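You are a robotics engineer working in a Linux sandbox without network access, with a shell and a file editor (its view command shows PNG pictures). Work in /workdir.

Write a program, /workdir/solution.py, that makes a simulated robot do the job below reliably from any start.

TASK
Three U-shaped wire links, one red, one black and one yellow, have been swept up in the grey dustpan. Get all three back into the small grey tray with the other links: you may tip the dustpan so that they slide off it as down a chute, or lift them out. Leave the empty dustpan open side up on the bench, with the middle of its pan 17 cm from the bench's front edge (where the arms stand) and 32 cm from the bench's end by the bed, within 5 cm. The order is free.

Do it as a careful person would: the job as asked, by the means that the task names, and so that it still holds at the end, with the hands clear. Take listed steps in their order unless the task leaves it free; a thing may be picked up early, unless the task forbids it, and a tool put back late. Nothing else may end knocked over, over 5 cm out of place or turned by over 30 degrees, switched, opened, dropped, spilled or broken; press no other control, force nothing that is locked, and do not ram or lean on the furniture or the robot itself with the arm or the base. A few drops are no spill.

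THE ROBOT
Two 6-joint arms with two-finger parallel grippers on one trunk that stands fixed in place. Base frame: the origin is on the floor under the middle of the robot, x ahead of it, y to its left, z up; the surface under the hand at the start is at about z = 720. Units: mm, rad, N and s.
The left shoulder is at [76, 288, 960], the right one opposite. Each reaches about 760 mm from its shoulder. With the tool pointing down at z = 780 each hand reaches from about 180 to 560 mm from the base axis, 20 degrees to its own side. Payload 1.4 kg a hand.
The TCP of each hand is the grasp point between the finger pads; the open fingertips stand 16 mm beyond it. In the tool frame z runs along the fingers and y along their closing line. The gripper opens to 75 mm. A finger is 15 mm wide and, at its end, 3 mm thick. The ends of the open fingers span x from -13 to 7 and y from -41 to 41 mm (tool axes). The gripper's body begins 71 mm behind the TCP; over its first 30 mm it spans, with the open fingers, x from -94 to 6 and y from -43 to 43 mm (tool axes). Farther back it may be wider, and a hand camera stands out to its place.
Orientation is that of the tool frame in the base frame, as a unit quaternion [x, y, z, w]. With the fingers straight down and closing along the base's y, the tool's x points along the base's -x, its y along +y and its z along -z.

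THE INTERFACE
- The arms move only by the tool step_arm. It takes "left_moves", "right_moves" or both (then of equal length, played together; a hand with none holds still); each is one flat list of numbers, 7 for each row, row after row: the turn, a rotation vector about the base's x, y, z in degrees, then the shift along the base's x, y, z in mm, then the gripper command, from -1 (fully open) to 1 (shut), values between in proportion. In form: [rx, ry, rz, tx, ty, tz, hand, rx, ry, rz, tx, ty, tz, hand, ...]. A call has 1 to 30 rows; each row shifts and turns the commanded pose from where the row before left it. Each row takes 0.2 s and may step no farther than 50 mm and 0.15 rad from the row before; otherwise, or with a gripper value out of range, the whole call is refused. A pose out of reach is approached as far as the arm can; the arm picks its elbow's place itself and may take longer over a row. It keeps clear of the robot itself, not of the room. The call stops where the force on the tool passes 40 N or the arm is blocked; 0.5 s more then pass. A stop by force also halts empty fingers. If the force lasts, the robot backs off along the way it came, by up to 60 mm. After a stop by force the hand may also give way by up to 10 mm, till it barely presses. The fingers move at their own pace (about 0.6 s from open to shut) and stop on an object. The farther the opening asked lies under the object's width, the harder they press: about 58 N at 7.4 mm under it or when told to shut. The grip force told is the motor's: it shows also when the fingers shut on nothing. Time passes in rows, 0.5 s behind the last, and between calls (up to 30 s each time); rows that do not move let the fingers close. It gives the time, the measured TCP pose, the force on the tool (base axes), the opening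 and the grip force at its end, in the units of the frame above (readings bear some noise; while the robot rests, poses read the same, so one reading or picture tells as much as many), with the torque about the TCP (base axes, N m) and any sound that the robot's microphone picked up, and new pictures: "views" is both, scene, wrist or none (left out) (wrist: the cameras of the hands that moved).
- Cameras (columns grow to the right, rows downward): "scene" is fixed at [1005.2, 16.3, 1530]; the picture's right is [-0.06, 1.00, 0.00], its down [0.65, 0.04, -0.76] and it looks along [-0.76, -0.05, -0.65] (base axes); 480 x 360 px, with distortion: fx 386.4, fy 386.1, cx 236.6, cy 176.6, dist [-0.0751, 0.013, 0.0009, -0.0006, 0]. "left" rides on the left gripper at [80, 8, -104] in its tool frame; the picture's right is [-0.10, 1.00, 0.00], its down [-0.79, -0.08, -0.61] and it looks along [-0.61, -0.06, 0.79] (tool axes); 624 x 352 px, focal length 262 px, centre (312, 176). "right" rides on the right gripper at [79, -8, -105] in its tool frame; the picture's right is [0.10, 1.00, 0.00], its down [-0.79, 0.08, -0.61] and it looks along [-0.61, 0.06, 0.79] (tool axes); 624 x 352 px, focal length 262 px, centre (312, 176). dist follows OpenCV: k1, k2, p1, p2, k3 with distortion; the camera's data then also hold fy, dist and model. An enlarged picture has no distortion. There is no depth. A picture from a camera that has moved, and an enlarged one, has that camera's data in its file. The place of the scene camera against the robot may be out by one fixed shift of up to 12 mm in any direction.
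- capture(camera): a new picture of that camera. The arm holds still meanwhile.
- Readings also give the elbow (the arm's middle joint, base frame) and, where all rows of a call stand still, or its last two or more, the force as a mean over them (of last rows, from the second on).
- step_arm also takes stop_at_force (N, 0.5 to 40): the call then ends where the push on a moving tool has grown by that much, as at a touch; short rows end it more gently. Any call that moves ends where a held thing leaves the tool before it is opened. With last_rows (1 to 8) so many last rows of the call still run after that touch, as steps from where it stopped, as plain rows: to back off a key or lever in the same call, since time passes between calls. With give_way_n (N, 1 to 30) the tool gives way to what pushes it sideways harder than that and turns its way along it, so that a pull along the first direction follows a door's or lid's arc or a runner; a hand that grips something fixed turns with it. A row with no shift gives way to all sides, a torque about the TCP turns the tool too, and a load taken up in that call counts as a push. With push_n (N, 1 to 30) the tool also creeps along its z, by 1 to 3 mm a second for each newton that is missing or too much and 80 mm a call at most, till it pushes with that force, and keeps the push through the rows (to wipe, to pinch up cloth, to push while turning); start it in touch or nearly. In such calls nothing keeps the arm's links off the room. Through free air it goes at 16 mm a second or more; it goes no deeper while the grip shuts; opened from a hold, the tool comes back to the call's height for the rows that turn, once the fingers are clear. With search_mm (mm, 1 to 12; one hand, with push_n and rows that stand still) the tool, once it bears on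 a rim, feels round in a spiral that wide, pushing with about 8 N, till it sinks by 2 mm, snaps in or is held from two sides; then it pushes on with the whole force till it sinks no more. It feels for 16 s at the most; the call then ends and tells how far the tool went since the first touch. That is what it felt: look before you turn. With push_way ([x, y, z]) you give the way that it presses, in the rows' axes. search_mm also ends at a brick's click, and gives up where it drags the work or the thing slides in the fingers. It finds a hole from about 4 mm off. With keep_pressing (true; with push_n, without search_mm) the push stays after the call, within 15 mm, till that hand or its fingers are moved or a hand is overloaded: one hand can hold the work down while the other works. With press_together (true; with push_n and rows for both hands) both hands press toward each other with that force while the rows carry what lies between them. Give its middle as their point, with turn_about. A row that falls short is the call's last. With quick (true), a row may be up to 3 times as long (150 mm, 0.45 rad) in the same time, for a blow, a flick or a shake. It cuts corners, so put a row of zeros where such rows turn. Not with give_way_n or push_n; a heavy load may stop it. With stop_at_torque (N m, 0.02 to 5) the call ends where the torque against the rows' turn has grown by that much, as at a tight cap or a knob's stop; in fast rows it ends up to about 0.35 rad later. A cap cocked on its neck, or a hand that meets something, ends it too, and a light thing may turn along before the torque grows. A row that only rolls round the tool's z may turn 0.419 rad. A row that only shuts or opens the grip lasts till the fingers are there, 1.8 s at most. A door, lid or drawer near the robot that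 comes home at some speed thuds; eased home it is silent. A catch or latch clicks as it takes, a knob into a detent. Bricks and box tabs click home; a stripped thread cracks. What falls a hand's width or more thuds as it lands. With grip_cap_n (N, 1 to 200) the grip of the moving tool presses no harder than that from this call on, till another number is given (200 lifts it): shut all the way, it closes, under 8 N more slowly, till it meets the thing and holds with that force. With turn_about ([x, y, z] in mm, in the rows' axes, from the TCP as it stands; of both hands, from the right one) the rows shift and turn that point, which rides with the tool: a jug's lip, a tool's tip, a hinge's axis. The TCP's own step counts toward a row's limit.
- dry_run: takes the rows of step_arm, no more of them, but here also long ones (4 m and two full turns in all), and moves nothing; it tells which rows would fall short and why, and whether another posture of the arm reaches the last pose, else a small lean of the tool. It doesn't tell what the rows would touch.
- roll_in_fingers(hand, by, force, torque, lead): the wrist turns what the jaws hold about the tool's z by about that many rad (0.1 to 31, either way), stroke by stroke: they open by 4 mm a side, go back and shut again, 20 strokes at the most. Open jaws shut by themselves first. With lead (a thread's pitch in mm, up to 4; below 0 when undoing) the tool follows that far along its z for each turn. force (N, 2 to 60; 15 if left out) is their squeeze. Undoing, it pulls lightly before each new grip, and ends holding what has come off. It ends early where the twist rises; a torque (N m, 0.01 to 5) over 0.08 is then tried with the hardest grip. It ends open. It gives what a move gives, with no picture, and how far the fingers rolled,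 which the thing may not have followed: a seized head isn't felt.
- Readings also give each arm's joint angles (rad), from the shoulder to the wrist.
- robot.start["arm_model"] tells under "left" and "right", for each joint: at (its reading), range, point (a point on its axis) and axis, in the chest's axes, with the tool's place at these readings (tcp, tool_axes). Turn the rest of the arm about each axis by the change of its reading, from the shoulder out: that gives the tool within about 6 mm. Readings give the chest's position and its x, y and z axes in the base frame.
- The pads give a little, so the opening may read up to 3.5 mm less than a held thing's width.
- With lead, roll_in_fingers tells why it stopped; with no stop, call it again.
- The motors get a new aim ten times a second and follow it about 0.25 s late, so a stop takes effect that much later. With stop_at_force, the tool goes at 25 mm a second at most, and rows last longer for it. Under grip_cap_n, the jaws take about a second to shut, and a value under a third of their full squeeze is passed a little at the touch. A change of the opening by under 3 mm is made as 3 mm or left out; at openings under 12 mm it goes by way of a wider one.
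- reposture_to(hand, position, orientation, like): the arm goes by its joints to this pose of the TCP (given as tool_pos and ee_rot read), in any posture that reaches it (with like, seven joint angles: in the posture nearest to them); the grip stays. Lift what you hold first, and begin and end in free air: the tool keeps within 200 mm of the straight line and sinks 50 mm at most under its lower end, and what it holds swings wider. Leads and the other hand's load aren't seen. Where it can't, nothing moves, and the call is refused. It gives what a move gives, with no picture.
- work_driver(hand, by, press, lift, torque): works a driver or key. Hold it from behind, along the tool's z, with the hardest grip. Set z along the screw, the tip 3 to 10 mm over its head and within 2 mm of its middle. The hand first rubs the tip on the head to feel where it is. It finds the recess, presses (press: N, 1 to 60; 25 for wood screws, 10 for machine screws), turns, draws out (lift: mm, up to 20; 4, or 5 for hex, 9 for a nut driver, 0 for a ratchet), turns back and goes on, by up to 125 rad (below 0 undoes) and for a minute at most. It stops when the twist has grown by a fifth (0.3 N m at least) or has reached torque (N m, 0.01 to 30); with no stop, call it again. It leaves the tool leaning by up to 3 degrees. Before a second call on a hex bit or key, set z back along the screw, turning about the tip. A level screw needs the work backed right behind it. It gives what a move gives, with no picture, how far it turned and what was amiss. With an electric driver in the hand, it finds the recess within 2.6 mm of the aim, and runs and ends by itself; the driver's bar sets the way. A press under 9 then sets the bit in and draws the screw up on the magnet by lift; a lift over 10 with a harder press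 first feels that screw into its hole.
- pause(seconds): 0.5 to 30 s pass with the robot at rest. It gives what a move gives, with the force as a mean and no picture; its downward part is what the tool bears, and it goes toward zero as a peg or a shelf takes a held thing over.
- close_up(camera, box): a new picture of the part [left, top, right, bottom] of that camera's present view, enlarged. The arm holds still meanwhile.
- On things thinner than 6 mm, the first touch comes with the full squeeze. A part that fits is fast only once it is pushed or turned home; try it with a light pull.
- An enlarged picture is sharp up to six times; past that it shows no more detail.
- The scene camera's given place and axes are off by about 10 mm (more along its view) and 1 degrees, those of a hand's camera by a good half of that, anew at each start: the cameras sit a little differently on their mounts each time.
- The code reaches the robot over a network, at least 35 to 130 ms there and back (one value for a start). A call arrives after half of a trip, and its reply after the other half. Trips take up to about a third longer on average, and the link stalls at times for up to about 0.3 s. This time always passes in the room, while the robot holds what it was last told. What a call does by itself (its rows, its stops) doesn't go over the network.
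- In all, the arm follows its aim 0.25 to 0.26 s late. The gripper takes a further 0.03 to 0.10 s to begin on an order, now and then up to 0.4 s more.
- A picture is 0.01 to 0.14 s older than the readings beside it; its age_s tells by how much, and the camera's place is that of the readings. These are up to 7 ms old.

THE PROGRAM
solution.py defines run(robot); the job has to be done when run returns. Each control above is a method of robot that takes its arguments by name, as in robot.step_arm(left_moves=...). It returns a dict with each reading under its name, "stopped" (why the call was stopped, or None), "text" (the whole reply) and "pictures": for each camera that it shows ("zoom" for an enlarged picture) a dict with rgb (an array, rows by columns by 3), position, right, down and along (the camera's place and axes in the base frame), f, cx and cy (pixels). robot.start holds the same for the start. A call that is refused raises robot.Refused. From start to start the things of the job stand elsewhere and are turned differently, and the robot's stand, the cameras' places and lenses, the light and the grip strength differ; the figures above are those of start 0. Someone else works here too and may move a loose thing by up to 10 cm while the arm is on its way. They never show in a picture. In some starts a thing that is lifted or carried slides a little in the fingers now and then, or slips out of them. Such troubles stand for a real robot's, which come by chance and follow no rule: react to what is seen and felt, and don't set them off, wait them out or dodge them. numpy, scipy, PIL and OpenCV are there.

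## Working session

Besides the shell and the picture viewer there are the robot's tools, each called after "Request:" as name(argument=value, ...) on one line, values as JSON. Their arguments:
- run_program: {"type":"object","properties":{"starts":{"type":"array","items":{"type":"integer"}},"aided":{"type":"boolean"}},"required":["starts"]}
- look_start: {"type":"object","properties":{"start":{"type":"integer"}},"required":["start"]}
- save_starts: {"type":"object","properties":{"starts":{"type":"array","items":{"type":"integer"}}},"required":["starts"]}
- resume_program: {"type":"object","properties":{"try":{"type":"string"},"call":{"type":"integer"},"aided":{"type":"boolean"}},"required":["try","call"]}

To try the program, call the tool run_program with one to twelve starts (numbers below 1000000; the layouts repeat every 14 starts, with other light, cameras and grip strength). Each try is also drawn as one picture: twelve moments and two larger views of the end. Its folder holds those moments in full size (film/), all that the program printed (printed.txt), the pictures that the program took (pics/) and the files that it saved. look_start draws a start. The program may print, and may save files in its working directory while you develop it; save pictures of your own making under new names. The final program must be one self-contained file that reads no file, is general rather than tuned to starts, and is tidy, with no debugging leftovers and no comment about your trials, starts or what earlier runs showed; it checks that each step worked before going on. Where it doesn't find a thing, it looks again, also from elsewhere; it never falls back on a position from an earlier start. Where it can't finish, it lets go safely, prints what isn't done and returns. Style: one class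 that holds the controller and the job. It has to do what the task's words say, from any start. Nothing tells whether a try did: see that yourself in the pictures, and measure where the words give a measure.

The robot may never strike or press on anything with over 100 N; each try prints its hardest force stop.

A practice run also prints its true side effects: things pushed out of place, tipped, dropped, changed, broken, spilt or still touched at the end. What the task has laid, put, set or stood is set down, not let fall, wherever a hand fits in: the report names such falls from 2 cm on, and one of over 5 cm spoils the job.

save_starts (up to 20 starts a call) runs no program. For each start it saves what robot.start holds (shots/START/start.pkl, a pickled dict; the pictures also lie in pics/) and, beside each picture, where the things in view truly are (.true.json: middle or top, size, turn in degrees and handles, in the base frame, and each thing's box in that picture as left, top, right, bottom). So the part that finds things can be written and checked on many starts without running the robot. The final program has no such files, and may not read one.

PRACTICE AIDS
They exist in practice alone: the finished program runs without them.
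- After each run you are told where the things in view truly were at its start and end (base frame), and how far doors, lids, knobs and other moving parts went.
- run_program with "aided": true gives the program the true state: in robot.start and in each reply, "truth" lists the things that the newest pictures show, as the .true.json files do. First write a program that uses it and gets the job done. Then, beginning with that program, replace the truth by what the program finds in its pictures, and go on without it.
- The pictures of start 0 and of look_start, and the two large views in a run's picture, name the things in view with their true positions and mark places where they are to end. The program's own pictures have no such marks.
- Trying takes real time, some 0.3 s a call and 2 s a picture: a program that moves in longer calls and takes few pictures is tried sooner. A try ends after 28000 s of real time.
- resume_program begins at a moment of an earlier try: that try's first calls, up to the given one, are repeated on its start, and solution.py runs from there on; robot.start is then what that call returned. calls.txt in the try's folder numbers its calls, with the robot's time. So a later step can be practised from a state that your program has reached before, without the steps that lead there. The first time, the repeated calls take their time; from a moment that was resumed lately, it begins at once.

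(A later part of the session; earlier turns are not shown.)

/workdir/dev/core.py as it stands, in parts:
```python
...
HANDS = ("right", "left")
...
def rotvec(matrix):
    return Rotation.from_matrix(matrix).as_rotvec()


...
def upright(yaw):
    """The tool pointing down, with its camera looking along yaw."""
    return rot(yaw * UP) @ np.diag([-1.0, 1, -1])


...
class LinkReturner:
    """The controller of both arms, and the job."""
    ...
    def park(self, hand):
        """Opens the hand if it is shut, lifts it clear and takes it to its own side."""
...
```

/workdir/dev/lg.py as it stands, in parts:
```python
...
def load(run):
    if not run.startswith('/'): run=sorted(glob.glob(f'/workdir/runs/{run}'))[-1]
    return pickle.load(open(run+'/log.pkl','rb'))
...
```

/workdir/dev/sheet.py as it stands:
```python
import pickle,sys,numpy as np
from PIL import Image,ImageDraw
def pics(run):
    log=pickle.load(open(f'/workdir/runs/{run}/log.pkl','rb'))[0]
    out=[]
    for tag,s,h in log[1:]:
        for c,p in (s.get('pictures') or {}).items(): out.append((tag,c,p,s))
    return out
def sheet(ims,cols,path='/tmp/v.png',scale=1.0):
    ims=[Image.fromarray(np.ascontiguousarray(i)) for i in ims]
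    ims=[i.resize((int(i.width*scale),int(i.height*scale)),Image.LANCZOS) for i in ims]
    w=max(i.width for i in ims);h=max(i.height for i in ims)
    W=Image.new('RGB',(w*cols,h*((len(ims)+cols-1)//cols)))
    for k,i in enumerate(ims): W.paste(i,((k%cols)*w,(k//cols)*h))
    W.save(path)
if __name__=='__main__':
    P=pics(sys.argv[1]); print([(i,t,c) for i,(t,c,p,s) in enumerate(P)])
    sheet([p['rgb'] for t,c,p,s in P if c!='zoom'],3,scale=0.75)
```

```bash
cd /workdir; sed -n 760,1120p dev/core.py; cat dev/hook.py
```

```text
    def level(self, place):
        """The point under a place on whatever lies there."""
        point = np.r_[place[:2], BENCH_Z]
        on_pan = to_thing(self.things["pan"], point)
        if in_pan(on_pan):
            return point + UP * np.interp(on_pan[0], [PAN["lip"], PAN["front"]], [FLOOR, 0.5])
        return point + UP * FLOOR * in_tray(to_thing(self.things["tray"], point))

    def is_home(self, colour):
        if self.links[colour] is None:
            return False
        ends = to_base(self.links[colour], [[14, 0, 0], [-14, 0, 0]])
        return in_tray(to_thing(self.things["tray"], ends)).all()

    # ---- Planning

    def walls(self):
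        """Points on top of the walls of pan and tray and of the handle."""
        pan = [strung(pan_rim(1)[::-1] + pan_rim(-1))]
        pan += [strung([[PAN["back"], y, 60], [-232, y, 64]]) for y in (-10, 10)]
        pan += [strung([[PAN["back"] + 14, s * PAN["side"], PAN["high"]] for s in (-1, 1)])]
        rim = [[x * (TRAY["end"] - 1), y * (TRAY["side"] - 1), TRAY["high"]]
               for x, y in ((1, 1), (-1, 1), (-1, -1), (1, -1), (1, 1))]
        return np.r_[to_base(self.things["pan"], np.concatenate(pan)), to_base(self.things["tray"], strung(rim))]

    def obstacles(self, colour):
        """All that the fingers should keep off while they handle this link."""
        shape = np.c_[np.r_[LINK, [[-16, 5], [-16, -5]]], np.full(len(LINK) + 2, FLOOR + 3)]
        others = [to_base(link, shape) for name, link in self.links.items() if name != colour and link is not None]
        return np.concatenate([self.walls(), to_base(self.things["tray"], self.contents), *others])

    def choose_grasp(self, hand, colour, slack):
        """The cheapest way for this hand to take the link: cost, place, yaw and opening."""
        link, obstacles, options = self.links[colour], self.obstacles(colour), []
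        for gap, aside, swing, cost in GRASPS:
            place = self.level(to_base(link, [3, aside, 0]))
            for yaw in link[2] + swing + np.array([0, np.pi]):
                room = finger_room(obstacles, place[None], np.array([yaw]), gap)[0]
                options.append((cost + self.strain(hand, place, yaw, slack) + max(0, 5 - room) * 2, place, yaw, gap))
        return min(options, key=lambda option: option[0])

    def spots(self, kind, colour):
        """Places and yaws at which a link may be set down, with their costs: in the tray, or for the other hand in
        the pan or on the bench before its lip. A cramped spot costs more, as does one near the bench's edge."""
        if kind == "tray":
            local, gap = lattice(np.arange(-60, 61, 6), np.arange(-36, 37, 6), FLOOR), DROP_GAP
        else:
            local, gap = lattice(np.r_[-50:41:10, 140:201:10], np.arange(-70, 71, 10)), PICK_GAP
        places = np.array([self.level(place) for place in to_base(self.things[kind], local.reshape(-1, 3))])
        extra = 8.0 * (places[:, 2] == BENCH_Z)
        if self.corner is not None:
            extra += np.maximum(25 - to_thing(self.corner, places)[:, 0], 0) / 4
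        yaws, obstacles = np.radians(np.arange(0, 360, 15)), self.obstacles(colour)
        room = np.concatenate([finger_room(obstacles, places, np.full(len(places), yaw), gap, 40) for yaw in yaws])
        cost = np.where(room > 1, np.maximum(15 - room, 0) ** 2 / 10, np.inf) + np.tile(extra, len(yaws))
        return np.tile(places, (len(yaws), 1)), np.repeat(yaws, len(places)), cost

    def choose_spot(self, hand, colour, kind, slack, spots=None):
        """The cheapest spot for this hand: cost, place and yaw."""
        places, yaws, cost = spots or self.spots(kind, colour)
        cost = cost + self.strain(hand, places, yaws, slack)
        cost += np.linalg.norm(places - self.level(self.links[colour]), axis=1) / 100
        cost += np.abs(wrap(yaws - self.links[colour][2], np.pi)) / 3
        if kind == "pan":
            other = OTHER[hand]
            cost += np.minimum(self.strain(other, places, yaws, -8), self.strain(other, places, yaws + np.pi, -8))
        best = cost.argmin()
        return cost[best], places[best], yaws[best]

    def choose_transfer(self, colour):
        """Which hand takes the link, and whether to the tray or to the pan for the other hand; None if neither can."""
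        spots = {kind: self.spots(kind, colour) for kind in self.things}
        for slack in (0.0, 14.0):
            options = []
            for hand in HANDS:
                take = self.choose_grasp(hand, colour, slack)[0] + 4 * self.failures[colour, hand]
                direct, relay, onward = (self.choose_spot(who, colour, kind, slack, spots[kind])[0]
                                         for who, kind in ((hand, "tray"), (hand, "pan"), (OTHER[hand], "tray")))
                options += [(take + direct, hand, "tray"), (take + relay + onward + 6, hand, "pan")]
            cost, hand, kind = min(options)
            if np.isfinite(cost):
                return hand, kind
        return None

    def route(self, start, goal):
        """The lowest way between two places, straight or over the pan's lip: its corners and its height."""
        walls, pan = self.walls(), self.things["pan"]
        ways = [[start, goal]] + [[start, to_base(pan, [x, y, 0]), goal] for x in (60, 110) for y in (-60, 0, 60)]
        options = []
        for way in ways:
            line = strung(np.array(way)[:, :2])
            near = np.linalg.norm(walls[:, None, :2] - line, axis=2).min(1) < 32
            z = walls[near, 2].max(initial=BENCH_Z + FLOOR) + 14
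            options.append((max(z, BENCH_Z + TRAY["high"] + 14) + len(line) / 20, z, way[1:]))
        _, z, way = min(options, key=lambda option: option[0])
        return way, z

    # ---- The job

    def fly(self, hand, place, yaw):
        """Goes to a low place; where walls stand in the way, it goes over them and straight down."""
        start = self.tip(hand)[0]
        line, walls = strung([start, place]), self.walls()
        near = np.linalg.norm(walls[:, None, :2] - line[:, :2], axis=2) < 45
        if (near & (walls[:, None, 2] + 8 > line[:, 2])).any():
            z = walls[near.any(1), 2].max() + 14
            if start[2] < z:
                self.rise(hand, z)
            self.move(hand, np.r_[place[:2], z], yaw)
        self.move(hand, place, yaw, step=20)

    def aim_at(self, hand, colour, radius):
        """Looks at the link from where the hand is, and gives the place, yaw and opening at which to take it."""
        view, _ = self.locate(hand, self.nearest_thing(self.links[colour]))
        if not self.sight_link(colour, view, self.links[colour], radius, LIKELY):
            raise Setback(f"the {hand} hand doesn't see the {colour} link")
        cost, *grasp = self.choose_grasp(hand, colour, 18)
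        if not np.isfinite(cost):
            raise Setback(f"the {colour} link is out of the {hand} hand's reach")
        return grasp

    def pick(self, hand, colour):
        """Takes the link from above, looking from two heights on the way down. Gives the place and yaw of the grasp."""
        self.calibrate(hand)
        _, place, yaw, self.opening[hand] = self.choose_grasp(hand, colour, 14)
        self.move(hand, self.nearest_reached(hand, place + 105 * UP, yaw), yaw, step=32)
        place, yaw, self.opening[hand] = self.aim_at(hand, colour, 130)
        for _ in range(4):
            self.fly(hand, place + 30 * UP, yaw)
            before = yaw
            place, yaw, self.opening[hand] = self.aim_at(hand, colour, 60)
            if np.linalg.norm((self.tip(hand)[0] - place)[:2]) < 14 and abs(wrap(yaw - before)) < 0.7:
                break
        else:
            raise Setback(f"the {hand} hand doesn't come to rest over the {colour} link")
        self.settle(hand, place + 12 * UP, yaw)
        for press in (2, 6, 10):
            self.move(hand, place - press * UP, yaw, step=5, touching=True)
            if self.tip(hand)[0][2] > place[2] - press + 3:
                break
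        self.grip(hand, 0.0, 16.0)
        if not 7 < self.gap(hand) < 24:
            raise Setback(f"the {hand} hand has missed the {colour} link")
        return place, yaw

    def carry(self, hand, colour, place, yaw):
        """Carries the link, no higher than it must, to above a place."""
        start = self.tip(hand)[0]
        way, z = self.route(start, place)
        z = max(z, min(start[2], BENCH_Z + TRAY["high"] + 14))
        try:
            if z > start[2] + 4:
                self.rise(hand, z, step=8)
            for corner in way[:-1]:
                self.move(hand, np.r_[corner[:2], z], step=18)
            self.move(hand, np.r_[place[:2], z], yaw, step=18)
        finally:
            self.check_hold(hand, colour)

    def check_hold(self, hand, colour):
        tip, turn = self.tip(hand)
        self.links[colour] = np.r_[tip[:2], np.arctan2(turn[1, 0], turn[0, 0])]
        if self.gap(hand) < 6:
            raise Setback(f"the {colour} link has slipped out of the {hand} hand")

    def find_spot(self, hand, colour, kind):
        """Carries the link over the tray or the pan, checks where that stands, and gives a free place and a yaw."""
        found = False
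        for attempt in range(5):
            cost, place, yaw = self.choose_spot(hand, colour, kind, 14)
            if not np.isfinite(cost):
                raise Setback(f"the {hand} hand reaches no free spot in the {kind}")
            if found:
                return place, yaw
            if attempt % 2:
                place = self.nearest_reached(hand, self.level(self.things[kind]), yaw)
            self.carry(hand, colour, place, yaw)
            before = self.things[kind]
            found = self.locate(hand, kind)[1] and self.things[kind] is before
        raise Setback(f"the {hand} hand doesn't see the {kind}")

    def set_down(self, hand, colour, place, yaw):
        if np.linalg.norm((self.tip(hand)[0] - place)[:2]) > 25:
            self.carry(hand, colour, place, yaw)
        self.settle(hand, np.r_[place[:2], self.tip(hand)[0][2]], yaw, within=3.5)
        self.move(hand, place + 5 * UP, yaw, step=8, touching=True)
        self.check_hold(hand, colour)
        self.grip(hand, DROP_GAP)

    def transfer(self, hand, colour, kind):
        """Takes a link to the tray, or to a spot for the other hand. If that fails, it is put back where it lay."""
        print(f"The {hand} hand takes the {colour} link " + ("to the tray." if kind == "tray" else "to the other."))
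        self.failures[colour, hand] += 1
        origin = self.pick(hand, colour)
        self.failures[colour, hand] -= 1
        try:
            spot = self.find_spot(hand, colour, kind)
        except Setback:
            if self.gap(hand) > 6:
                self.failures[colour, hand] += 1
                self.set_down(hand, colour, *origin)
            raise
        self.set_down(hand, colour, *spot)

    def pan_goal(self):
        """Where the pan is to stand, square to the bench."""
        yaw = self.things["pan"][2]
        return np.r_[to_base(self.corner, [*GOAL, 0])[:2], yaw - wrap(yaw - self.corner[2], np.pi / 2)]

    def pan_is_home(self):
        if self.corner is None or self.things["pan"] is None:
            return False
        return np.linalg.norm((self.pan_goal() - self.things["pan"])[:2]) < 15

    def move_pan(self):
        """Takes the dustpan by its handle and carries it, just off the bench, to its place."""
        def grasp(pose, flip):
            return to_base(pose, HANDLE["hold"] - TIP[2] * UP), pose[2] + flip

        print("The dustpan goes to its place.")
        ends = self.things["pan"], self.pan_goal()
        cost, hand, flip = min((sum(self.strain(hand, *grasp(pose, flip), 14) for pose in ends) + flip, hand, flip)
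                               for hand in HANDS for flip in (0, np.pi))
        if not np.isfinite(cost):
            raise Setback("no hand reaches the dustpan's handle")
        self.calibrate(hand)
        self.opening[hand] = HANDLE_GAP
        for height in (100, 42):
            before = self.things["pan"]
            place, yaw = grasp(before, flip)
            self.move(hand, self.nearest_reached(hand, place + height * UP, yaw), yaw, step=32)
            if not self.locate(hand, "pan")[1] or self.things["pan"] is not before:
                raise Setback("the dustpan isn't where it was seen")
        self.settle(hand, place + height * UP, yaw, within=4)
        self.settle(hand, place, yaw, within=3.5, step=12)
        self.grip(hand, 0.0, 35.0)
        if not 16 < self.gap(hand) < 30:
            raise Setback(f"the {hand} hand has missed the dustpan's handle")
        goal, yaw = grasp(self.pan_goal(), flip)
        try:
            self.move(hand, place + 7 * UP, step=5, touching=True)
            self.move(hand, goal + 7 * UP, yaw, step=12, touching=True)
        finally:
            if self.gap(hand) > 10:
                self.move(hand, np.r_[self.tip(hand)[0][:2], goal[2]], step=5, touching=True)
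            self.grip(hand, HANDLE_GAP)

    def left_to_do(self):
        undone = [f"the {colour} link isn't " + ("found" if self.links[colour] is None else "in the tray")
                  for colour in COLOURS if not self.is_home(colour)]
        return undone + ["the dustpan isn't in its place"] * (not self.pan_is_home())

    def next_step(self):
        """Does the next thing that can be done, if any is left. The pan comes last, unless it holds links that no
        hand reaches where it stands."""
        away = [colour for colour in COLOURS if self.links[colour] is not None and not self.is_home(colour)]
        for colour in sorted(away, key=lambda colour: sum(self.failures[colour, hand] for hand in HANDS)):
            plan = self.choose_transfer(colour)
            if plan:
                self.transfer(plan[0], colour, plan[1])
                return True
        if self.corner is not None and not self.pan_is_home():
            self.move_pan()
            return True
        return any(self.links[colour] is None and self.searches[colour] < 2 for colour in COLOURS)

    def withdraw(self):
        """Takes both hands clear, the lower one first."""
        for hand in sorted(HANDS, key=lambda hand: self.tip(hand)[0][2]):
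            self.park(hand)

    def run(self):
        for rounds_left in range(ROUNDS, -1, -1):
            try:
                self.withdraw()
                self.survey()
                if not rounds_left or not self.next_step():
                    break
            except Setback as setback:
                print(f"Setback: {setback}.")
        undone = self.left_to_do()
        print("Not done: " + "; ".join(undone) + "." if undone else
              "Done: the three links lie in the tray and the dustpan stands in its place.")


def run(robot):
    LinkReturner(robot).run()


# ---------------- development logging ----------------
import pickle as _pickle, sys as _sys, traceback as _tb, time as _time


def run(robot):
    np.set_printoptions(suppress=True, linewidth=220, precision=1)
    real = _sys.stdout
    _sys.stdout = open('out.txt', 'w', buffering=1)
    G = globals()
    LOG = []
    depth = [0]
    ncall = [0]

    class Proxy:
        start, Refused = robot.start, robot.Refused

        def __getattr__(self, name):
            f = getattr(robot, name)

            def call(**k):
                r = f(**k)
                ncall[0] += 1
                if r.get('stopped') or 'sound' in r.get('text', '') or 'reach' in r.get('text', ''):
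                    print('   !!', ncall[0], r.get('stopped'), [l for l in r['text'].split('\n') if 'sound' in l or 'reach' in l])
                LOG.append(('call', ncall[0], name, k, r))
                return r
            return call

    def short(x):
        if isinstance(x, dict):
            if 'rgb' in x: return '<view>'
            return '{' + ', '.join(f'{k}: {short(v)}' for k, v in x.items()) + '}'
        if isinstance(x, (tuple, list)): return '(' + ', '.join(short(v) for v in x) + ')'
        if isinstance(x, np.ndarray):
            if x.size > 12: return f'<{x.shape}>'
            return '[' + ' '.join(f'{v:.3f}' if abs(v) < 7 else f'{v:.1f}' for v in x.ravel()) + ']'
        if isinstance(x, (float, np.floating)): return f'{x:.2f}'
        if callable(x): return 'fn'
        return str(x)

    def trace(owner, name, method, after=None, enter=False):
        f = getattr(owner, name) if method else owner[name]

        def g(*a, **k):
            shown = a[1:] if method else a
            if enter: print(' ' * depth[0] + f'> {name}{short(shown)} #{ncall[0]}')
            depth[0] += 1
            t = _time.process_time()
            try:
                r = f(*a, **k)
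            finally:
                depth[0] -= 1
            t = _time.process_time() - t
            print(' ' * depth[0] + f'{name}{short(shown)} -> {short(r)}' + (' ' + after(*a, **k) if after else '') + f' #{ncall[0]}' + (f' cpu {t:.1f}' if t > 1 else ''))
            return r
        if method: setattr(owner, name, g)
        else: owner[name] = g

    def quiet(name, keep):
        f = G[name]

        def g(*a, **k):
            r = f(*a, **k)
            LOG.append((name, ncall[0], keep(*a, **k), r))
            return r
        G[name] = g

    packed = {}

    def pack(v):
        key = id(v['rgb'])
        if key not in packed or packed[key][0] is not v['rgb']:
            packed[key] = v['rgb'], np.clip(v['rgb'], 0, 255).astype(np.uint8), np.packbits(v['usable'] > 0.99)
        return dict(v, rgb=packed[key][1], usable=packed[key][2])
    quiet('best_fit', lambda v, kind, poses, *a: (pack(v), kind, poses, a))
    quiet('find_link', lambda v, c, m, r, *a, **k: (pack(v), c, m, r))
    f0 = G['best_fit']

    def bf(view, kind, poses, *a):
        r = f0(view, kind, poses, *a)
        print(' ' * depth[0] + f'fit {kind} {short(r)}')
        return r
    G['best_fit'] = bf
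    trace(G, 'find_link', False)
    C = LinkReturner
    hs = lambda s, h, *a, **k: f"shift {short(s.shift[h])} twist {np.degrees(rotvec(s.twist[h]))}"
    trace(C, 'locate', True, hs)
    trace(C, 'calibrate', True, lambda s, h: short(s.mount[h]))
    trace(C, 'move', True, lambda s, h, p, *a, **k: f"err {s.tip(h)[0] - p} F {np.array(s.state[h + '_contact_force'])} gap {s.gap(h)} t {s.state['time']}")
    trace(C, 'grip', True, lambda s, h, *a, **k: f"gap {s.gap(h)} force {s.state[h + '_grasp_force']}")
    trace(C, 'survey', True, lambda s: f"{short(s.things)} {short(s.links)} corner {short(s.corner)} contents {len(s.contents)}", True)
    for n in ('pick', 'find_spot', 'set_down', 'move_pan', 'search_by_hand', 'look_from_above'):
        if hasattr(C, n): trace(C, n, True, None, True)
    job = None
    try:
        job = C(Proxy())
        job.run()
    except Exception:
        _tb.print_exc(file=_sys.stdout)
    finally:
        _sys.stdout.close()
        _sys.stdout = real
        _pickle.dump((robot.start, LOG), open('log.pkl', 'wb'))
        print(''.join(l for l in open('out.txt') if l.startswith(('Done', 'Not done', 'Setback', 'Traceback')))[-500:], 'calls', ncall[0], 'time', job.state['time'] if job else None)
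```

```bash
cd /workdir; for s in 3 4 10; do echo == $s; grep -E "^(The|Setback|Not|Done|survey|find_spot|set_down|pick)" runs/009_start$s/out.txt | cut -c1-330; done; ls runs/009_start3 runs/009_start3/film
```

```text
== 3
survey() -> None {pan: [360.1 -44.8 1.555], tray: [266.8 221.2 0.305]} {yellow: [308.1 -61.8 1.566], black: [358.1 -41.8 1.564], red: [409.1 -62.8 1.571]} corner [175.1 -485.2 -0.007] contents 589 #5 cpu 3.3
The left hand takes the yellow link to the tray.
pick(left, yellow) -> ([308.1 -61.8 723.5], 4.71) #16 cpu 1.6
find_spot(left, yellow, tray) -> ([290.0 247.4 723.5], 4.71) #19
set_down(left, yellow, [290.0 247.4 723.5], 4.71) -> None #22
survey() -> None {pan: [360.1 -45.0 1.556], tray: [267.1 221.3 0.305]} {yellow: [289.1 248.3 1.570], black: [359.1 -42.0 1.563], red: [409.1 -63.0 1.573]} corner [175.1 -485.2 -0.007] contents 805 #28 cpu 2.7
The left hand takes the black link to the tray.
pick(left, black) -> ([360.2 -39.0 723.5], 4.69) #37
find_spot(left, black, tray) -> ([250.2 234.9 723.5], 4.97) #40
set_down(left, black, [250.2 234.9 723.5], 4.97) -> None #43
survey() -> None {pan: [360.5 -44.9 1.556], tray: [267.0 221.3 0.305]} {yellow: [289.0 248.3 1.571], black: [249.0 237.3 1.853], red: [409.5 -62.9 1.571]} corner [175.1 -485.2 -0.007] contents 985 #49 cpu 2.8
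The dustpan goes to its place.
survey() -> None {pan: [348.3 -162.1 1.562], tray: [267.0 221.3 0.306]} {yellow: [289.0 248.3 1.570], black: [249.0 237.3 1.860], red: [397.3 -180.1 1.551]} corner [175.1 -485.2 -0.007] contents 987 #71 cpu 2.7
Not done: the red link isn't in the tray.
== 4
survey() -> None {pan: [348.1 -124.6 1.592], tray: [270.8 194.3 0.899]} {yellow: [296.1 -142.6 1.593], black: [346.1 -120.6 1.580], red: [397.1 -140.6 1.586]} corner [175.6 -572.7 0.021] contents 250 #5 cpu 3.4
The right hand takes the yellow link to the other.
pick(right, yellow) -> ([298.1 -139.6 723.5], 1.57) #17
find_spot(right, yellow, pan) -> ([277.3 -86.0 723.5], 1.57) #20
set_down(right, yellow, [277.3 -86.0 723.5], 1.57) -> None #23
survey() -> None {pan: [347.3 -124.6 1.594], tray: [270.7 194.4 0.899]} {yellow: [272.3 -88.6 1.646], black: [346.3 -120.6 1.596], red: [396.3 -140.6 1.594]} corner [175.6 -572.7 0.021] contents 251 #29 cpu 2.9
The left hand takes the yellow link to the tray.
pick(left, yellow) -> ([274.1 -87.6 723.5], 4.77) #41
find_spot(left, yellow, tray) -> ([283.7 230.0 723.5], 4.71) #44
set_down(left, yellow, [283.7 230.0 723.5], 4.71) -> None #47
survey() -> None {pan: [347.8 -124.6 1.593], tray: [270.7 194.4 0.900]} {yellow: [278.7 231.4 1.609], black: [346.8 -121.6 1.579], red: [396.8 -140.6 1.588]} corner [175.6 -572.7 0.021] contents 471 #53 cpu 2.8
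The right hand takes the black link to the other.
pick(right, black) -> ([347.7 -117.6 723.5], 1.60) #60
find_spot(right, black, pan) -> ([286.9 -86.0 723.5], 1.05) #63
set_down(right, black, [286.9 -86.0 723.5], 1.05) -> None #66
survey() -> None {pan: [348.1 -124.7 1.593], tray: [270.7 194.4 0.900]} {yellow: [278.7 231.4 1.609], black: [281.1 -88.7 1.046], red: [397.1 -140.7 1.587]} corner [175.6 -572.7 0.021] contents 465 #72 cpu 2.7
The left hand takes the black link to the tray.
pick(left, black) -> ([282.6 -86.1 723.5], 4.19) #79
find_spot(left, black, tray) -> ([241.7 186.8 723.5], 5.24) #82
set_down(left, black, [241.7 186.8 723.5], 5.24) -> None #85
survey() -> None {pan: [348.1 -124.7 1.593], tray: [270.7 194.4 0.900]} {yellow: [278.7 231.4 1.608], black: [243.7 183.4 2.118], red: [397.1 -140.7 1.593]} corner [175.6 -572.7 0.021] contents 654 #91 cpu 2.8
The right hand takes the red link to the other.
pick(right, red) -> ([398.1 -137.7 723.5], 1.58) #98
find_spot(right, red, pan) -> ([277.3 -86.2 723.5], 1.05) #101
set_down(right, red, [277.3 -86.2 723.5], 1.05) -> None #104
survey() -> None {pan: [348.2 -124.7 1.593], tray: [270.6 194.4 0.900]} {yellow: [278.6 231.4 1.607], black: [243.6 183.4 2.115], red: [272.2 -88.7 1.060]} corner [175.6 -572.7 0.021] contents 655 #110 cpu 2.7
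The left hand takes the red link to the tray.
pick(left, red) -> ([273.6 -87.1 723.5], 4.21) #119
set_down(left, red, [273.6 -87.1 723.5], 4.21) -> None #122
Setback: the left hand reaches no free spot in the tray.
survey() -> None {pan: [348.2 -124.7 1.592], tray: [270.7 194.4 0.899]} {yellow: [278.7 231.4 1.609], black: [243.7 183.4 2.113], red: [271.2 -87.7 1.053]} corner [175.6 -572.7 0.021] contents 656 #128 cpu 2.9
The dustpan goes to its place.
survey() -> None {pan: [340.4 -244.0 1.578], tray: [270.7 194.4 0.900]} {yellow: [278.7 231.4 1.610], black: [243.7 183.4 2.112], red: [263.4 -204.0 1.027]} corner [175.6 -572.7 0.021] contents 658 #145 cpu 3.0
Not done: the red link isn't in the tray.
== 10
survey() -> None {pan: [398.5 -114.1 1.574], tray: [278.3 104.0 3.107]} {yellow: [345.5 -130.1 1.576], black: [396.5 -110.1 1.577], red: [447.5 -130.1 1.579]} corner [212.1 -561.0 -0.007] contents 655 #5 cpu 3.7
The right hand takes the yellow link to the tray.
pick(right, yellow) -> ([348.4 -128.1 723.5], 1.59) #17
find_spot(right, yellow, tray) -> ([253.7 86.8 723.5], 2.36) #20
Setback: the right hand doesn't get to [254.  87. 750.].
Setback: the right hand doesn't get to [249.  62. 815.].
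survey() -> None {pan: [402.1 -114.7 1.575], tray: [278.3 104.0 3.108]} {yellow: [259.3 66.0 2.387], black: [400.1 -110.7 1.586], red: [450.1 -130.7 1.583]} corner [212.1 -561.0 -0.007] contents 830 #32 cpu 2.9
The right hand takes the black link to the tray.
pick(right, black) -> ([401.0 -107.7 723.5], 1.59) #39
find_spot(right, black, tray) -> ([307.7 85.0 723.5], 2.88) #42
set_down(right, black, [307.7 85.0 723.5], 2.88) -> None #45
survey() -> None {pan: [403.8 -114.9 1.574], tray: [278.7 101.0 3.105]} {yellow: [259.7 63.0 2.399], black: [309.7 79.0 2.863], red: [451.8 -130.9 1.587]} corner [212.1 -561.0 -0.007] contents 991 #52 cpu 3.0
The right hand takes the red link to the tray.
pick(right, red) -> ([452.8 -127.9 723.5], 1.58) #59
find_spot(right, red, tray) -> ([266.5 95.4 723.5], 2.88) #62
set_down(right, red, [266.5 95.4 723.5], 2.88) -> None #66
survey() -> None {pan: [407.5 -115.3 1.574], tray: [278.7 101.0 3.105]} {yellow: [259.7 63.0 2.396], black: [309.7 79.0 2.863], red: [270.7 93.0 2.886]} corner [212.1 -561.0 -0.007] contents 1185 #73 cpu 2.8
The dustpan goes to its place.
survey() -> None {pan: [377.7 -239.1 1.566], tray: [278.7 101.0 3.105]} {yellow: [259.7 63.0 2.396], black: [309.7 79.0 2.862], red: [270.7 93.0 2.886]} corner [212.1 -561.0 -0.007] contents 1179 #90 cpu 2.9
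Done: the three links lie in the tray and the dustpan stands in its place.
runs/009_start3:
calls.txt
film
film.png
log.pkl
out.txt
pics
printed.txt
solution.py

runs/009_start3/film:
00_0s.png
01_6s.png
02_21s.png
03_34s.png
04_45s.png
05_54s.png
06_75s.png
07_88s.png
08_96s.png
09_111s.png
10_138s.png
11_141s.png
```

View /workdir/runs/009_start3/film.png

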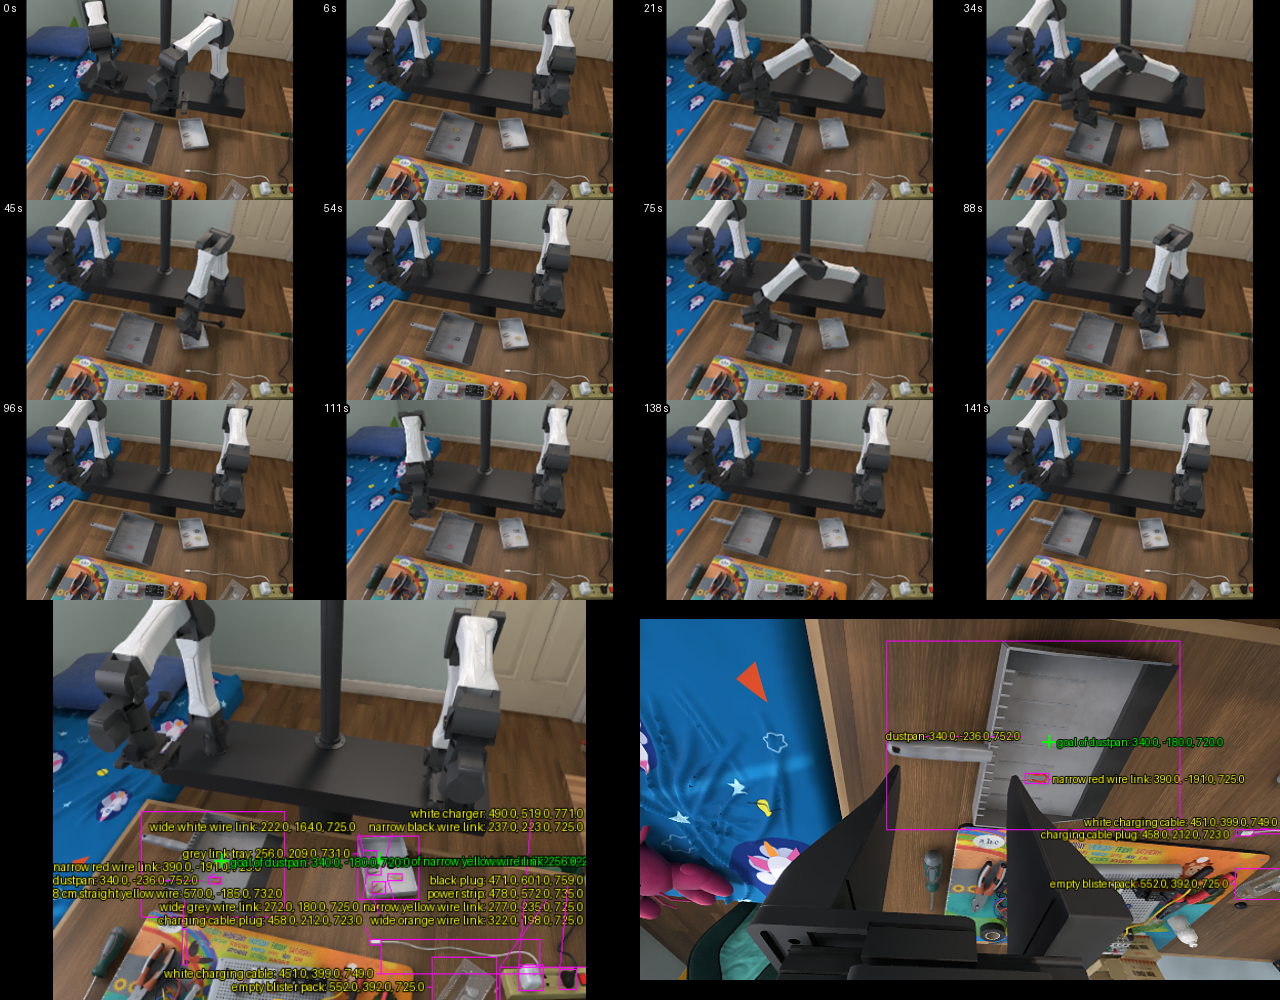

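```bash
cd /workdir; sed -n '/> find_spot(right, yellow/,/> survey/p' runs/009_start10/out.txt | cut -c1-260; cat dev/lg.py; cat dev/t8.py
```

```text
> find_spot(right, yellow, tray) #17
 move(right, [346.3 -128.2 756.0]) -> None err [1.4 1.2 1. ] F [ 0.1 -0.9 -1.9] gap 15.1 t 34.4 #18
   !! 19 None ["right hand out of reach, approached as far as the arm can: row 15 (row 15: the arm would meet the robot's body; short by 10.0 mm and 0.035 rad)"]
 move(right, [247.7 87.0 756.0], 2.36) -> None err [  7.1 -15.2   0.7] F [-1.5 -5.2 -0.2] gap 15.1 t 38.0 #19
  fit tray {pose: [278.3 103.4 3.110], change: [-0.004 -0.006 -6.508], share: 1.00, merit: 69.87, spread: [0.649 0.374 0.007 0.014 0.013 0.893]}
 locate(right, tray) -> (<view>, True) shift [-1.620 -13.6 0.067] twist [-0.9 -0.1 -1.6] #20
find_spot(right, yellow, tray) -> ([253.7 86.8 723.5], 2.36) #20
> set_down(right, yellow, [253.7 86.8 723.5], 2.36) #20
   !! 21 None ["right hand out of reach, approached as far as the arm can: row 2 (row 2: the arm would meet the robot's body; short by 4.0 mm and 0.017 rad)"]
 move(right, [253.7 86.8 750.2], 2.36, 15.00) -> None err [  1.  -13.7  -0. ] F [-2.1 -5.3  0.8] gap 15.1 t 40.2 #21
   !! 22 None ["right hand out of reach, approached as far as the arm can: row 2 (row 2: the arm would meet the robot's body; short by 4.0 mm and 0.017 rad)"]
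 move(right, [253.7 86.8 750.2], 2.36, 15.00) -> None err [  1.  -13.7  -0. ] F [-1.5 -4.9  1.4] gap 15.1 t 41.2 #22
   !! 23 None ["right hand out of reach, approached as far as the arm can: row 2 (row 2: the arm would meet the robot's body; short by 4.0 mm and 0.017 rad)"]
 move(right, [253.7 86.8 750.2], 2.36, 15.00) -> None err [  1.  -13.6  -0. ] F [-0.3 -4.2  0.8] gap 15.1 t 42.2 #23
Setback: the right hand doesn't get to [254.  87. 750.].
grip(right, 25.67) -> None gap 25.2 force 0.1 #24
move(right, [255.0 73.2 765.0]) -> None err [-0.2 -0.4 -1.8] F [-0.6 -0.8 -1.7] gap 25.2 t 45.0 #25
   !! 26 None ["right hand out of reach, approached as far as the arm can: row 2 (row 2: the arm would meet the robot's body; short by 12.0 mm and 0.0 rad)"]
Setback: the right hand doesn't get to [249.  62. 815.].
move(right, [253.6 69.8 815.0]) -> None err [1.4 2.  0.8] F [ 1.2  0.1 -2.1] gap 25.2 t 47.6 #27
move(right, [275.0 -320.0 960.0], 0.00) -> None err [2.1 0.4 2.8] F [-1.4 -0.6 -1.7] gap 25.2 t 55.0 #29
> survey() #29
import pickle,sys,glob,numpy as np
from sheet import sheet
def load(run):
    if not run.startswith('/'): run=sorted(glob.glob(f'/workdir/runs/{run}'))[-1]
    return pickle.load(open(run+'/log.pkl','rb'))
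def pictures(run):
    st,L=load(run); out={}
    for e in L:
        if e[0]=='call':
            for c,p in (e[4].get('pictures') or {}).items(): out[e[1]]=(c,p,e[4])
    return out
if __name__=='__main__':
    P=pictures(sys.argv[1])
    if len(sys.argv)==2: print([(k,v[0]) for k,v in P.items()])
    else:
        n=[int(a) for a in sys.argv[2].split(',')]
        sheet([P[k][1]['rgb'] for k in n],int(sys.argv[3]) if len(sys.argv)>3 else 2,scale=float(sys.argv[4]) if len(sys.argv)>4 else 1)
from core import *
from lg import *
np.set_printoptions(suppress=True,linewidth=200,precision=2)
def unpack(v):
    u=v['usable']
    if u.ndim==1: u=np.unpackbits(u)[:v['rgb'].shape[0]*v['rgb'].shape[1]].reshape(v['rgb'].shape[:2])
    return dict(v,rgb=v['rgb'].astype(np.float32),usable=u.astype(np.float32))
if __name__=='__main__':
  for run in sys.argv[1:]:
    st,L=load(run); rows=[]
    for e in L:
        if e[0]=='find_link':
            v,c,m,r=e[2]; v=unpack(v)
            if e[1]>70: break
            old=e[3]; link,sc=find_link(v,c,m,r)
            l2,s2=find_link(v,c,m,r,lambda p:np.linalg.norm(p[...,:2]-link[:2],axis=-1)>14)
            rows.append(f"{e[1]}{c[0]}{r}:{old[1]:.2f}/{sc:.2f}/{s2:.2f}")
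    print(run,*rows)
```

```bash
cd /workdir; cat dev/x_dry.py; cat dev/ed.py; cat dev/sheet.py; cd dev; python - <<'E'
from lg import *
np.set_printoptions(suppress=True,linewidth=200,precision=2)
st,L=load('009_start10')
print(st['arm_model']['right'])
for e in L:
    if e[0]=='call' and e[1] in (19,21,25,26,27):
        print(e[1],e[2],np.array(e[3].get('right_moves')).reshape(-1,7)[:4]); print(e[4]['text'][:900])
E
```

```text
def run(robot):
    import sys, pickle
    sys.stdout=open('out.txt','w',buffering=1)
    j=LinkReturner(robot)
    for h in HANDS: j.park(h)
    out=[]
    for h,ys in (('left',(-100,0,75,150,225,300,400)),('right',(-300,-100,100,200))):
        for y in ys:
            for yaw in (-90,-60,-30,0,30,60,90):
                for z in (738,770,850):
                    if z!=738 and (h=='right' or y not in (0,150,300)): continue
                    poses=[(np.array([x,y,z],float),upright(np.radians(yaw))) for x in range(330,129,-10)]
                    rows=[];last=j.aim[h]
                    for tcp,turn in poses:
                        rows+=[*map(float,np.degrees(rotvec(turn@last[1].T))),*map(float,tcp-last[0]),0.0]; last=tcp,turn
                    try:
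                        r=robot.dry_run(**{h+'_moves':rows}); t=r['text']
                    except robot.Refused as e: t='REF '+str(e)
                    print(h,y,yaw,z,t.replace('\n',' | '))
class Ed:
    def __init__(s,p='/workdir/dev/core.py'): s.p=p; s.s=open(p).read()
    def rep(s,a,b,n=1):
        assert s.s.count(a)>=1,a
        s.s=s.s.replace(a,b) if n==0 else s.s.replace(a,b,n)
    def between(s,a,b,new):
        i=s.s.index(a); j=s.s.index(b,i); s.s=s.s[:i]+new+s.s[j:]
    def save(s):
        open(s.p,'w').write(s.s)
        for i,l in enumerate(s.s.split('\n')):
            if len(l)>120: print('long',i+1,l)
        compile(s.s,s.p,'exec')
import pickle,sys,numpy as np
from PIL import Image,ImageDraw
def pics(run):
    log=pickle.load(open(f'/workdir/runs/{run}/log.pkl','rb'))[0]
    out=[]
    for tag,s,h in log[1:]:
        for c,p in (s.get('pictures') or {}).items(): out.append((tag,c,p,s))
    return out
def sheet(ims,cols,path='/tmp/v.png',scale=1.0):
    ims=[Image.fromarray(np.ascontiguousarray(i)) for i in ims]
    ims=[i.resize((int(i.width*scale),int(i.height*scale)),Image.LANCZOS) for i in ims]
    w=max(i.width for i in ims);h=max(i.height for i in ims)
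    W=Image.new('RGB',(w*cols,h*((len(ims)+cols-1)//cols)))
    for k,i in enumerate(ims): W.paste(i,((k%cols)*w,(k//cols)*h))
    W.save(path)
if __name__=='__main__':
    P=pics(sys.argv[1]); print([(i,t,c) for i,(t,c,p,s) in enumerate(P)])
    sheet([p['rgb'] for t,c,p,s in P if c!='zoom'],3,scale=0.75)
{'at': [0.24784, 0.18448, 0.0, 1.66958, 1.28526, 1.56416, 0.24662], 'range': [[-2.58309, 3.01942], [-1.53589, 2.05949], [0.0, 0.0], [0.03491, 3.05433], [-1.53589, 1.53589], [0.03491, 3.10669], [-2.05949, 2.05949]], 'point': [[60.0, -300.0, -40.9], [79.4, -295.1, 0.0], [79.4, -295.1, 0.0], [126.3, -283.2, 259.5], [370.6, -221.4, 248.7], [409.1, -211.6, 174.8], [370.8, -221.1, 139.4]], 'axis': [[0.0, 0.0, 1.0], [-0.2454, 0.9694, 0.0], [0.0, 0.0, 0.0], [-0.2454, 0.9694, 0.0], [-0.2454, 0.9694, 0.0], [-0.9694, -0.2454, -0.0024], [0.0007, 0.0071, -1.0]], 'slides': [False, False, False, False, False, False, False], 'tcp': [326.9, -220.2, 8.4], 'tool_axes': [[-1.0, -0.0014, -0.0007], [-0.0014, 1.0, 0.0071], [0.0007, 0.0071, -1.0]]}
19 step_arm [[-0.77  0.92  2.03 -6.04  5.71 -7.01  1.  ]
 [-0.   -0.02  1.85 -4.21  9.01 -0.06  1.  ]
 [-0.   -0.03  2.32 -5.28 11.29 -0.07  1.  ]
 [-0.   -0.03  2.74 -6.24 13.34 -0.09  1.  ]]
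time: 38.0
left_tool_pos: [271.2, 322.0, 975.6]
left_ee_rot: [0.0, 1.0, 0.003, -0.004]
left_contact_force: [1.2, -0.8, -0.2]
left_wrist_torque: [0.07, -0.04, 0.05]
left_finger_gap: 75.1
left_grasp_force: 0.0
left_joint angles: [-0.08, -0.054, 0.0, 1.897, 1.304, 1.578, -0.08]
left_elbow: [66.1, 299.9, 1223.9]
right_tool_pos: [257.0, 85.2, 766.1]
right_ee_rot: [0.917, -0.398, 0.0, -0.008]
right_contact_force: [-1.5, -5.2, -0.2]
right_wrist_torque: [0.03, -0.04, -0.01]
right_finger_gap: 15.1
right_grasp_force: 13.6
right_joint angles: [1.189, 0.885, 0.0, 1.424, 0.817, 1.571, -1.134]
right_elbow: [144.1, -91.9, 1127.2]
right hand out of reach, approached as far as the arm can: row 15 (row 15: the arm would meet the robot's body; short by 10.0 mm and 0.035 rad)
right joints allow a turn about the tool's z of: [3.316, 0.0]
chest position: [-0.1, -0.1, 960.0]
chest axes: [[1.0, 0.0, 0.0], [0.0,
21 step_arm [[ 0.14  0.41  0.66 -1.12  3.12 -0.26  1.  ]
 [ 0.03  0.15  1.09 -0.32  4.4  -0.04  1.  ]
 [ 0.03  0.15  1.09 -0.3   4.41 -0.03  1.  ]
 [ 0.02  0.09  0.66 -0.16  2.68 -0.02  1.  ]]
time: 40.2
left_tool_pos: [271.2, 322.0, 975.6]
left_ee_rot: [0.0, 1.0, 0.003, -0.004]
left_contact_force: [0.8, 0.0, -0.4]
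left_wrist_torque: [-0.01, -0.03, 0.02]
left_finger_gap: 75.1
left_grasp_force: 0.0
left_joint angles: [-0.08, -0.054, 0.0, 1.897, 1.306, 1.578, -0.08]
left_elbow: [66.1, 299.9, 1223.9]
right_tool_pos: [256.9, 85.8, 766.1]
right_ee_rot: [0.919, -0.394, 0.0, -0.008]
right_contact_force: [-2.1, -5.3, 0.8]
right_wrist_torque: [0.03, -0.04, -0.08]
right_finger_gap: 15.1
right_grasp_force: 13.7
right_joint angles: [1.19, 0.885, 0.0, 1.424, 0.817, 1.571, -1.14]
right_elbow: [143.0, -92.1, 1127.0]
right hand out of reach, approached as far as the arm can: row 2 (row 2: the arm would meet the robot's body; short by 4.0 mm and 0.017 rad)
right joints allow a turn about the tool's z of: [3.316, 0.0]
chest position: [-0.1, -0.1, 960.0]
chest axes: [[1.0, 0.0, 0.0], [0.0, 1.0, 
25 step_arm [[ 1.28 -0.5  -0.    1.72  4.37 14.28  0.32]
 [-0.    0.   -0.   -0.03 -0.08  6.35  0.32]
 [ 0.   -0.    0.   -0.03 -0.09  4.16  0.32]]
time: 45.0
left_tool_pos: [271.2, 322.0, 975.6]
left_ee_rot: [0.0, 1.0, 0.003, -0.004]
left_contact_force: [0.7, -0.8, 0.2]
left_wrist_torque: [0.05, -0.03, 0.06]
left_finger_gap: 75.1
left_grasp_force: 0.0
left_joint angles: [-0.08, -0.054, 0.0, 1.897, 1.306, 1.578, -0.08]
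left_elbow: [66.1, 299.9, 1223.9]
right_tool_pos: [257.1, 85.6, 779.1]
right_ee_rot: [0.919, -0.393, -0.001, -0.003]
right_contact_force: [-0.6, -0.8, -1.7]
right_wrist_torque: [0.02, 0.0, -0.05]
right_finger_gap: 25.2
right_grasp_force: 0.0
right_joint angles: [1.19, 0.869, 0.0, 1.398, 0.869, 1.571, -1.143]
right_elbow: [142.2, -94.1, 1130.0]
right joints allow a turn about the tool's z of: [3.316, 0.0]
chest position: [-0.1, -0.1, 960.0]
chest axes: [[1.0, 0.0, 0.0], [0.0, 1.0, 0.0], [0.0, 0.0, 1.0]]
26 step_arm [[-1.36  0.54  0.   -3.21 -7.67  1.94  0.32]
 [ 0.   -0.    0.   -1.32 -2.57 11.86  0.32]
 [-0.    0.   -0.63 -1.37 -3.49 13.69  0.32]
 [ 0.   -0.    0.   -1.32 -2.56 11.86  0.32]]
time: 46.0
left_tool_pos: [271.2, 322.0, 975.6]
left_ee_rot: [0.0, 1.0, 0.003, -0.004]
left_contact_force: [1.2, -0.5, -0.2]
left_wrist_torque: [0.05, -0.04, 0.03]
left_finger_gap: 75.1
left_grasp_force: 0.1
left_joint angles: [-0.08, -0.054, 0.0, 1.897, 1.306, 1.578, -0.08]
left_elbow: [66.1, 299.9, 1223.9]
right_tool_pos: [255.9, 82.7, 784.1]
right_ee_rot: [0.92, -0.392, 0.0, -0.001]
right_contact_force: [0.7, 2.6, -1.2]
right_wrist_torque: [0.05, 0.0, -0.05]
right_finger_gap: 25.2
right_grasp_force: 0.1
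right_joint angles: [1.19, 0.85, 0.0, 1.41, 0.878, 1.571, -1.145]
right_elbow: [141.0, -96.9, 1134.0]
right hand out of reach, approached as far as the arm can: row 2 (row 2: the arm would meet the robot's body; short by 12.0 mm and 0.0 rad)
right joints allow a turn about the tool's z of: [3.316, 0.0]
chest position: [-0.1, -0.1, 960.0]
chest axes: [[1.0, 0.0, 0.0], [0.0, 1.0, 0.0], [
27 step_arm [[ 0.96 -0.38 -0.    2.27  5.72 10.27  0.32]
 [ 0.   -0.    0.   -0.07 -0.18 10.8   0.32]
 [-0.    0.    0.   -0.08 -0.21 12.46  0.32]
 [-0.    0.   -0.   -0.07 -0.19 10.79  0.32]]
time: 47.6
left_tool_pos: [271.2, 322.0, 975.6]
left_ee_rot: [0.0, 1.0, 0.003, -0.004]
left_contact_force: [0.6, -0.3, 1.0]
left_wrist_torque: [0.05, -0.02, 0.07]
left_finger_gap: 75.1
left_grasp_force: 0.0
left_joint angles: [-0.08, -0.054, 0.0, 1.897, 1.306, 1.578, -0.08]
left_elbow: [66.1, 299.9, 1223.9]
right_tool_pos: [257.3, 84.6, 831.7]
right_ee_rot: [0.92, -0.392, 0.0, -0.004]
right_contact_force: [1.2, 0.1, -2.1]
right_wrist_torque: [0.04, -0.03, -0.04]
right_finger_gap: 25.2
right_grasp_force: 0.0
right_joint angles: [1.19, 0.78, 0.0, 1.333, 1.019, 1.569, -1.145]
right_elbow: [137.1, -108.9, 1148.2]
right joints allow a turn about the tool's z of: [3.316, -0.873]
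chest position: [-0.1, -0.1, 960.0]
chest axes: [[1.0, 0.0, 0.0], [0.0, 1.0, 0.0], [0.0, 0.0, 1.0]]
```

```bash
cd /workdir; cat > dev/x_dry2.py <<'E'

def run(robot):
    import sys, re
    sys.stdout=open('out.txt','w',buffering=1)
    j=LinkReturner(robot)
    for h in HANDS: j.park(h)
    for h,sg,ys in (('right',1,(-150,0,90,160)),('left',-1,(0,-90))):
        for y in ys:
            for yaw in (75,90,100,110,120,135,150,165):
                for z in (738,780,850):
                    if z!=738 and abs(y)!=90: continue
                    poses=[(np.array([x,y,z],float),upright(np.radians(sg*yaw))) for x in range(310,190,-5)]
                    rows=[];last=j.aim[h]
                    for tcp,turn in poses:
                        rows+=[*map(float,np.degrees(rotvec(turn@last[1].T))),*map(float,tcp-last[0]),0.0]; last=tcp,turn
                    try:
                        r=robot.dry_run(**{h+'_moves':rows}); t=r['text']
                    except robot.Refused as e: t='REF '+str(e)
                    print(h,y,sg*yaw,z,t.replace('\n',' | '))
    print({k:v for k,v in r.items() if k!='pictures'})
E
cat dev/core.py dev/x_dry2.py > solution.py
```

```text
(no output)
```

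Request:
run_program(starts=[0])

```text
start 0: the program ran to its end; ended at 12 s after 82 calls; force stops 0; side effects: none; picture: runs/010_start0/film.png
truly, at the start (base frame, mm): narrow red wire link middle [400.0, -124.0, 725.0], turned -90.0 degrees; grey link tray middle [298.0, 233.0, 731.0], turned -137.0 degrees; narrow black wire link middle [350.0, -104.0, 725.0], turned -90.0 degrees; narrow yellow wire link middle [300.0, -124.0, 725.0], turned -90.0 degrees; dustpan middle [350.0, -168.0, 752.0], turned 90.0 degrees; bench front top [300.0, 0.0, 720.0], turned -90.0 degrees; charging cable plug middle [458.0, 161.0, 723.0], turned -78.0 degrees; 8 cm straight yellow wire middle [570.0, -235.0, 732.0]; wide grey wire link middle [271.0, 252.0, 725.0], turned -35.0 degrees; breaker lever middle [588.0, 51.0, 779.0], turned to -22.0 degrees (shut -22.0, open 22.0); wide white wire link middle [309.0, 288.0, 725.0], turned -58.0 degrees; 8 cm gently bent dark blue wire middle [614.0, -231.0, 731.0]; large cross-head screwdriver middle [671.0, -384.0, 733.0], turned 2.0 degrees; green rocker switch middle [600.0, -41.0, 765.0], turned to -8.0 degrees (shut -8.0, open 8.0); yellow feed lead middle [626.0, 63.0, 780.0]; combination pliers middle [662.0, -280.0, 737.0], turned -7.0 degrees
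truly, at the end (base frame, mm): narrow red wire link middle [400.0, -124.0, 725.0], turned -90.0 degrees; grey link tray middle [298.0, 233.0, 731.0], turned -137.0 degrees; narrow black wire link middle [350.0, -104.0, 725.0], turned -90.0 degrees; narrow yellow wire link middle [300.0, -124.0, 725.0], turned -90.0 degrees; dustpan middle [350.0, -168.0, 752.0], turned 90.0 degrees; bench front top [300.0, 0.0, 720.0], turned -90.0 degrees; wide white wire link middle [309.0, 288.0, 725.0], turned -58.0 degrees; wide grey wire link middle [271.0, 252.0, 725.0], turned -35.0 degrees; white charging cable middle [451.0, 349.0, 749.0]; white charger middle [490.0, 469.0, 771.0], turned -77.0 degrees; charging cable plug middle [458.0, 161.0, 723.0], turned -78.0 degrees; pink plastic scrap middle [508.0, 418.0, 722.0], turned -30.0 degrees; black lamp cord middle [296.0, 601.0, 738.0]; power strip middle [478.0, 522.0, 735.0], turned -77.0 degrees; empty blister pack middle [553.0, 342.0, 725.0], turned -28.0 degrees; 8 cm straight yellow wire middle [570.0, -235.0, 732.0]
truly, parts that move: breaker lever turns from -22 (shut) to 22 (open) degrees: -22 at the start, -22 to -22 on the way, -22 at the end; green rocker switch turns from -8 (shut) to 8 (open) degrees: -8 at the start, -8 to -8 on the way, -8 at the end; long-nose pliers handle turns from 0 (shut) to 32 (open) degrees: 4 at the start, 4 to 4 on the way, 4 at the end
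```

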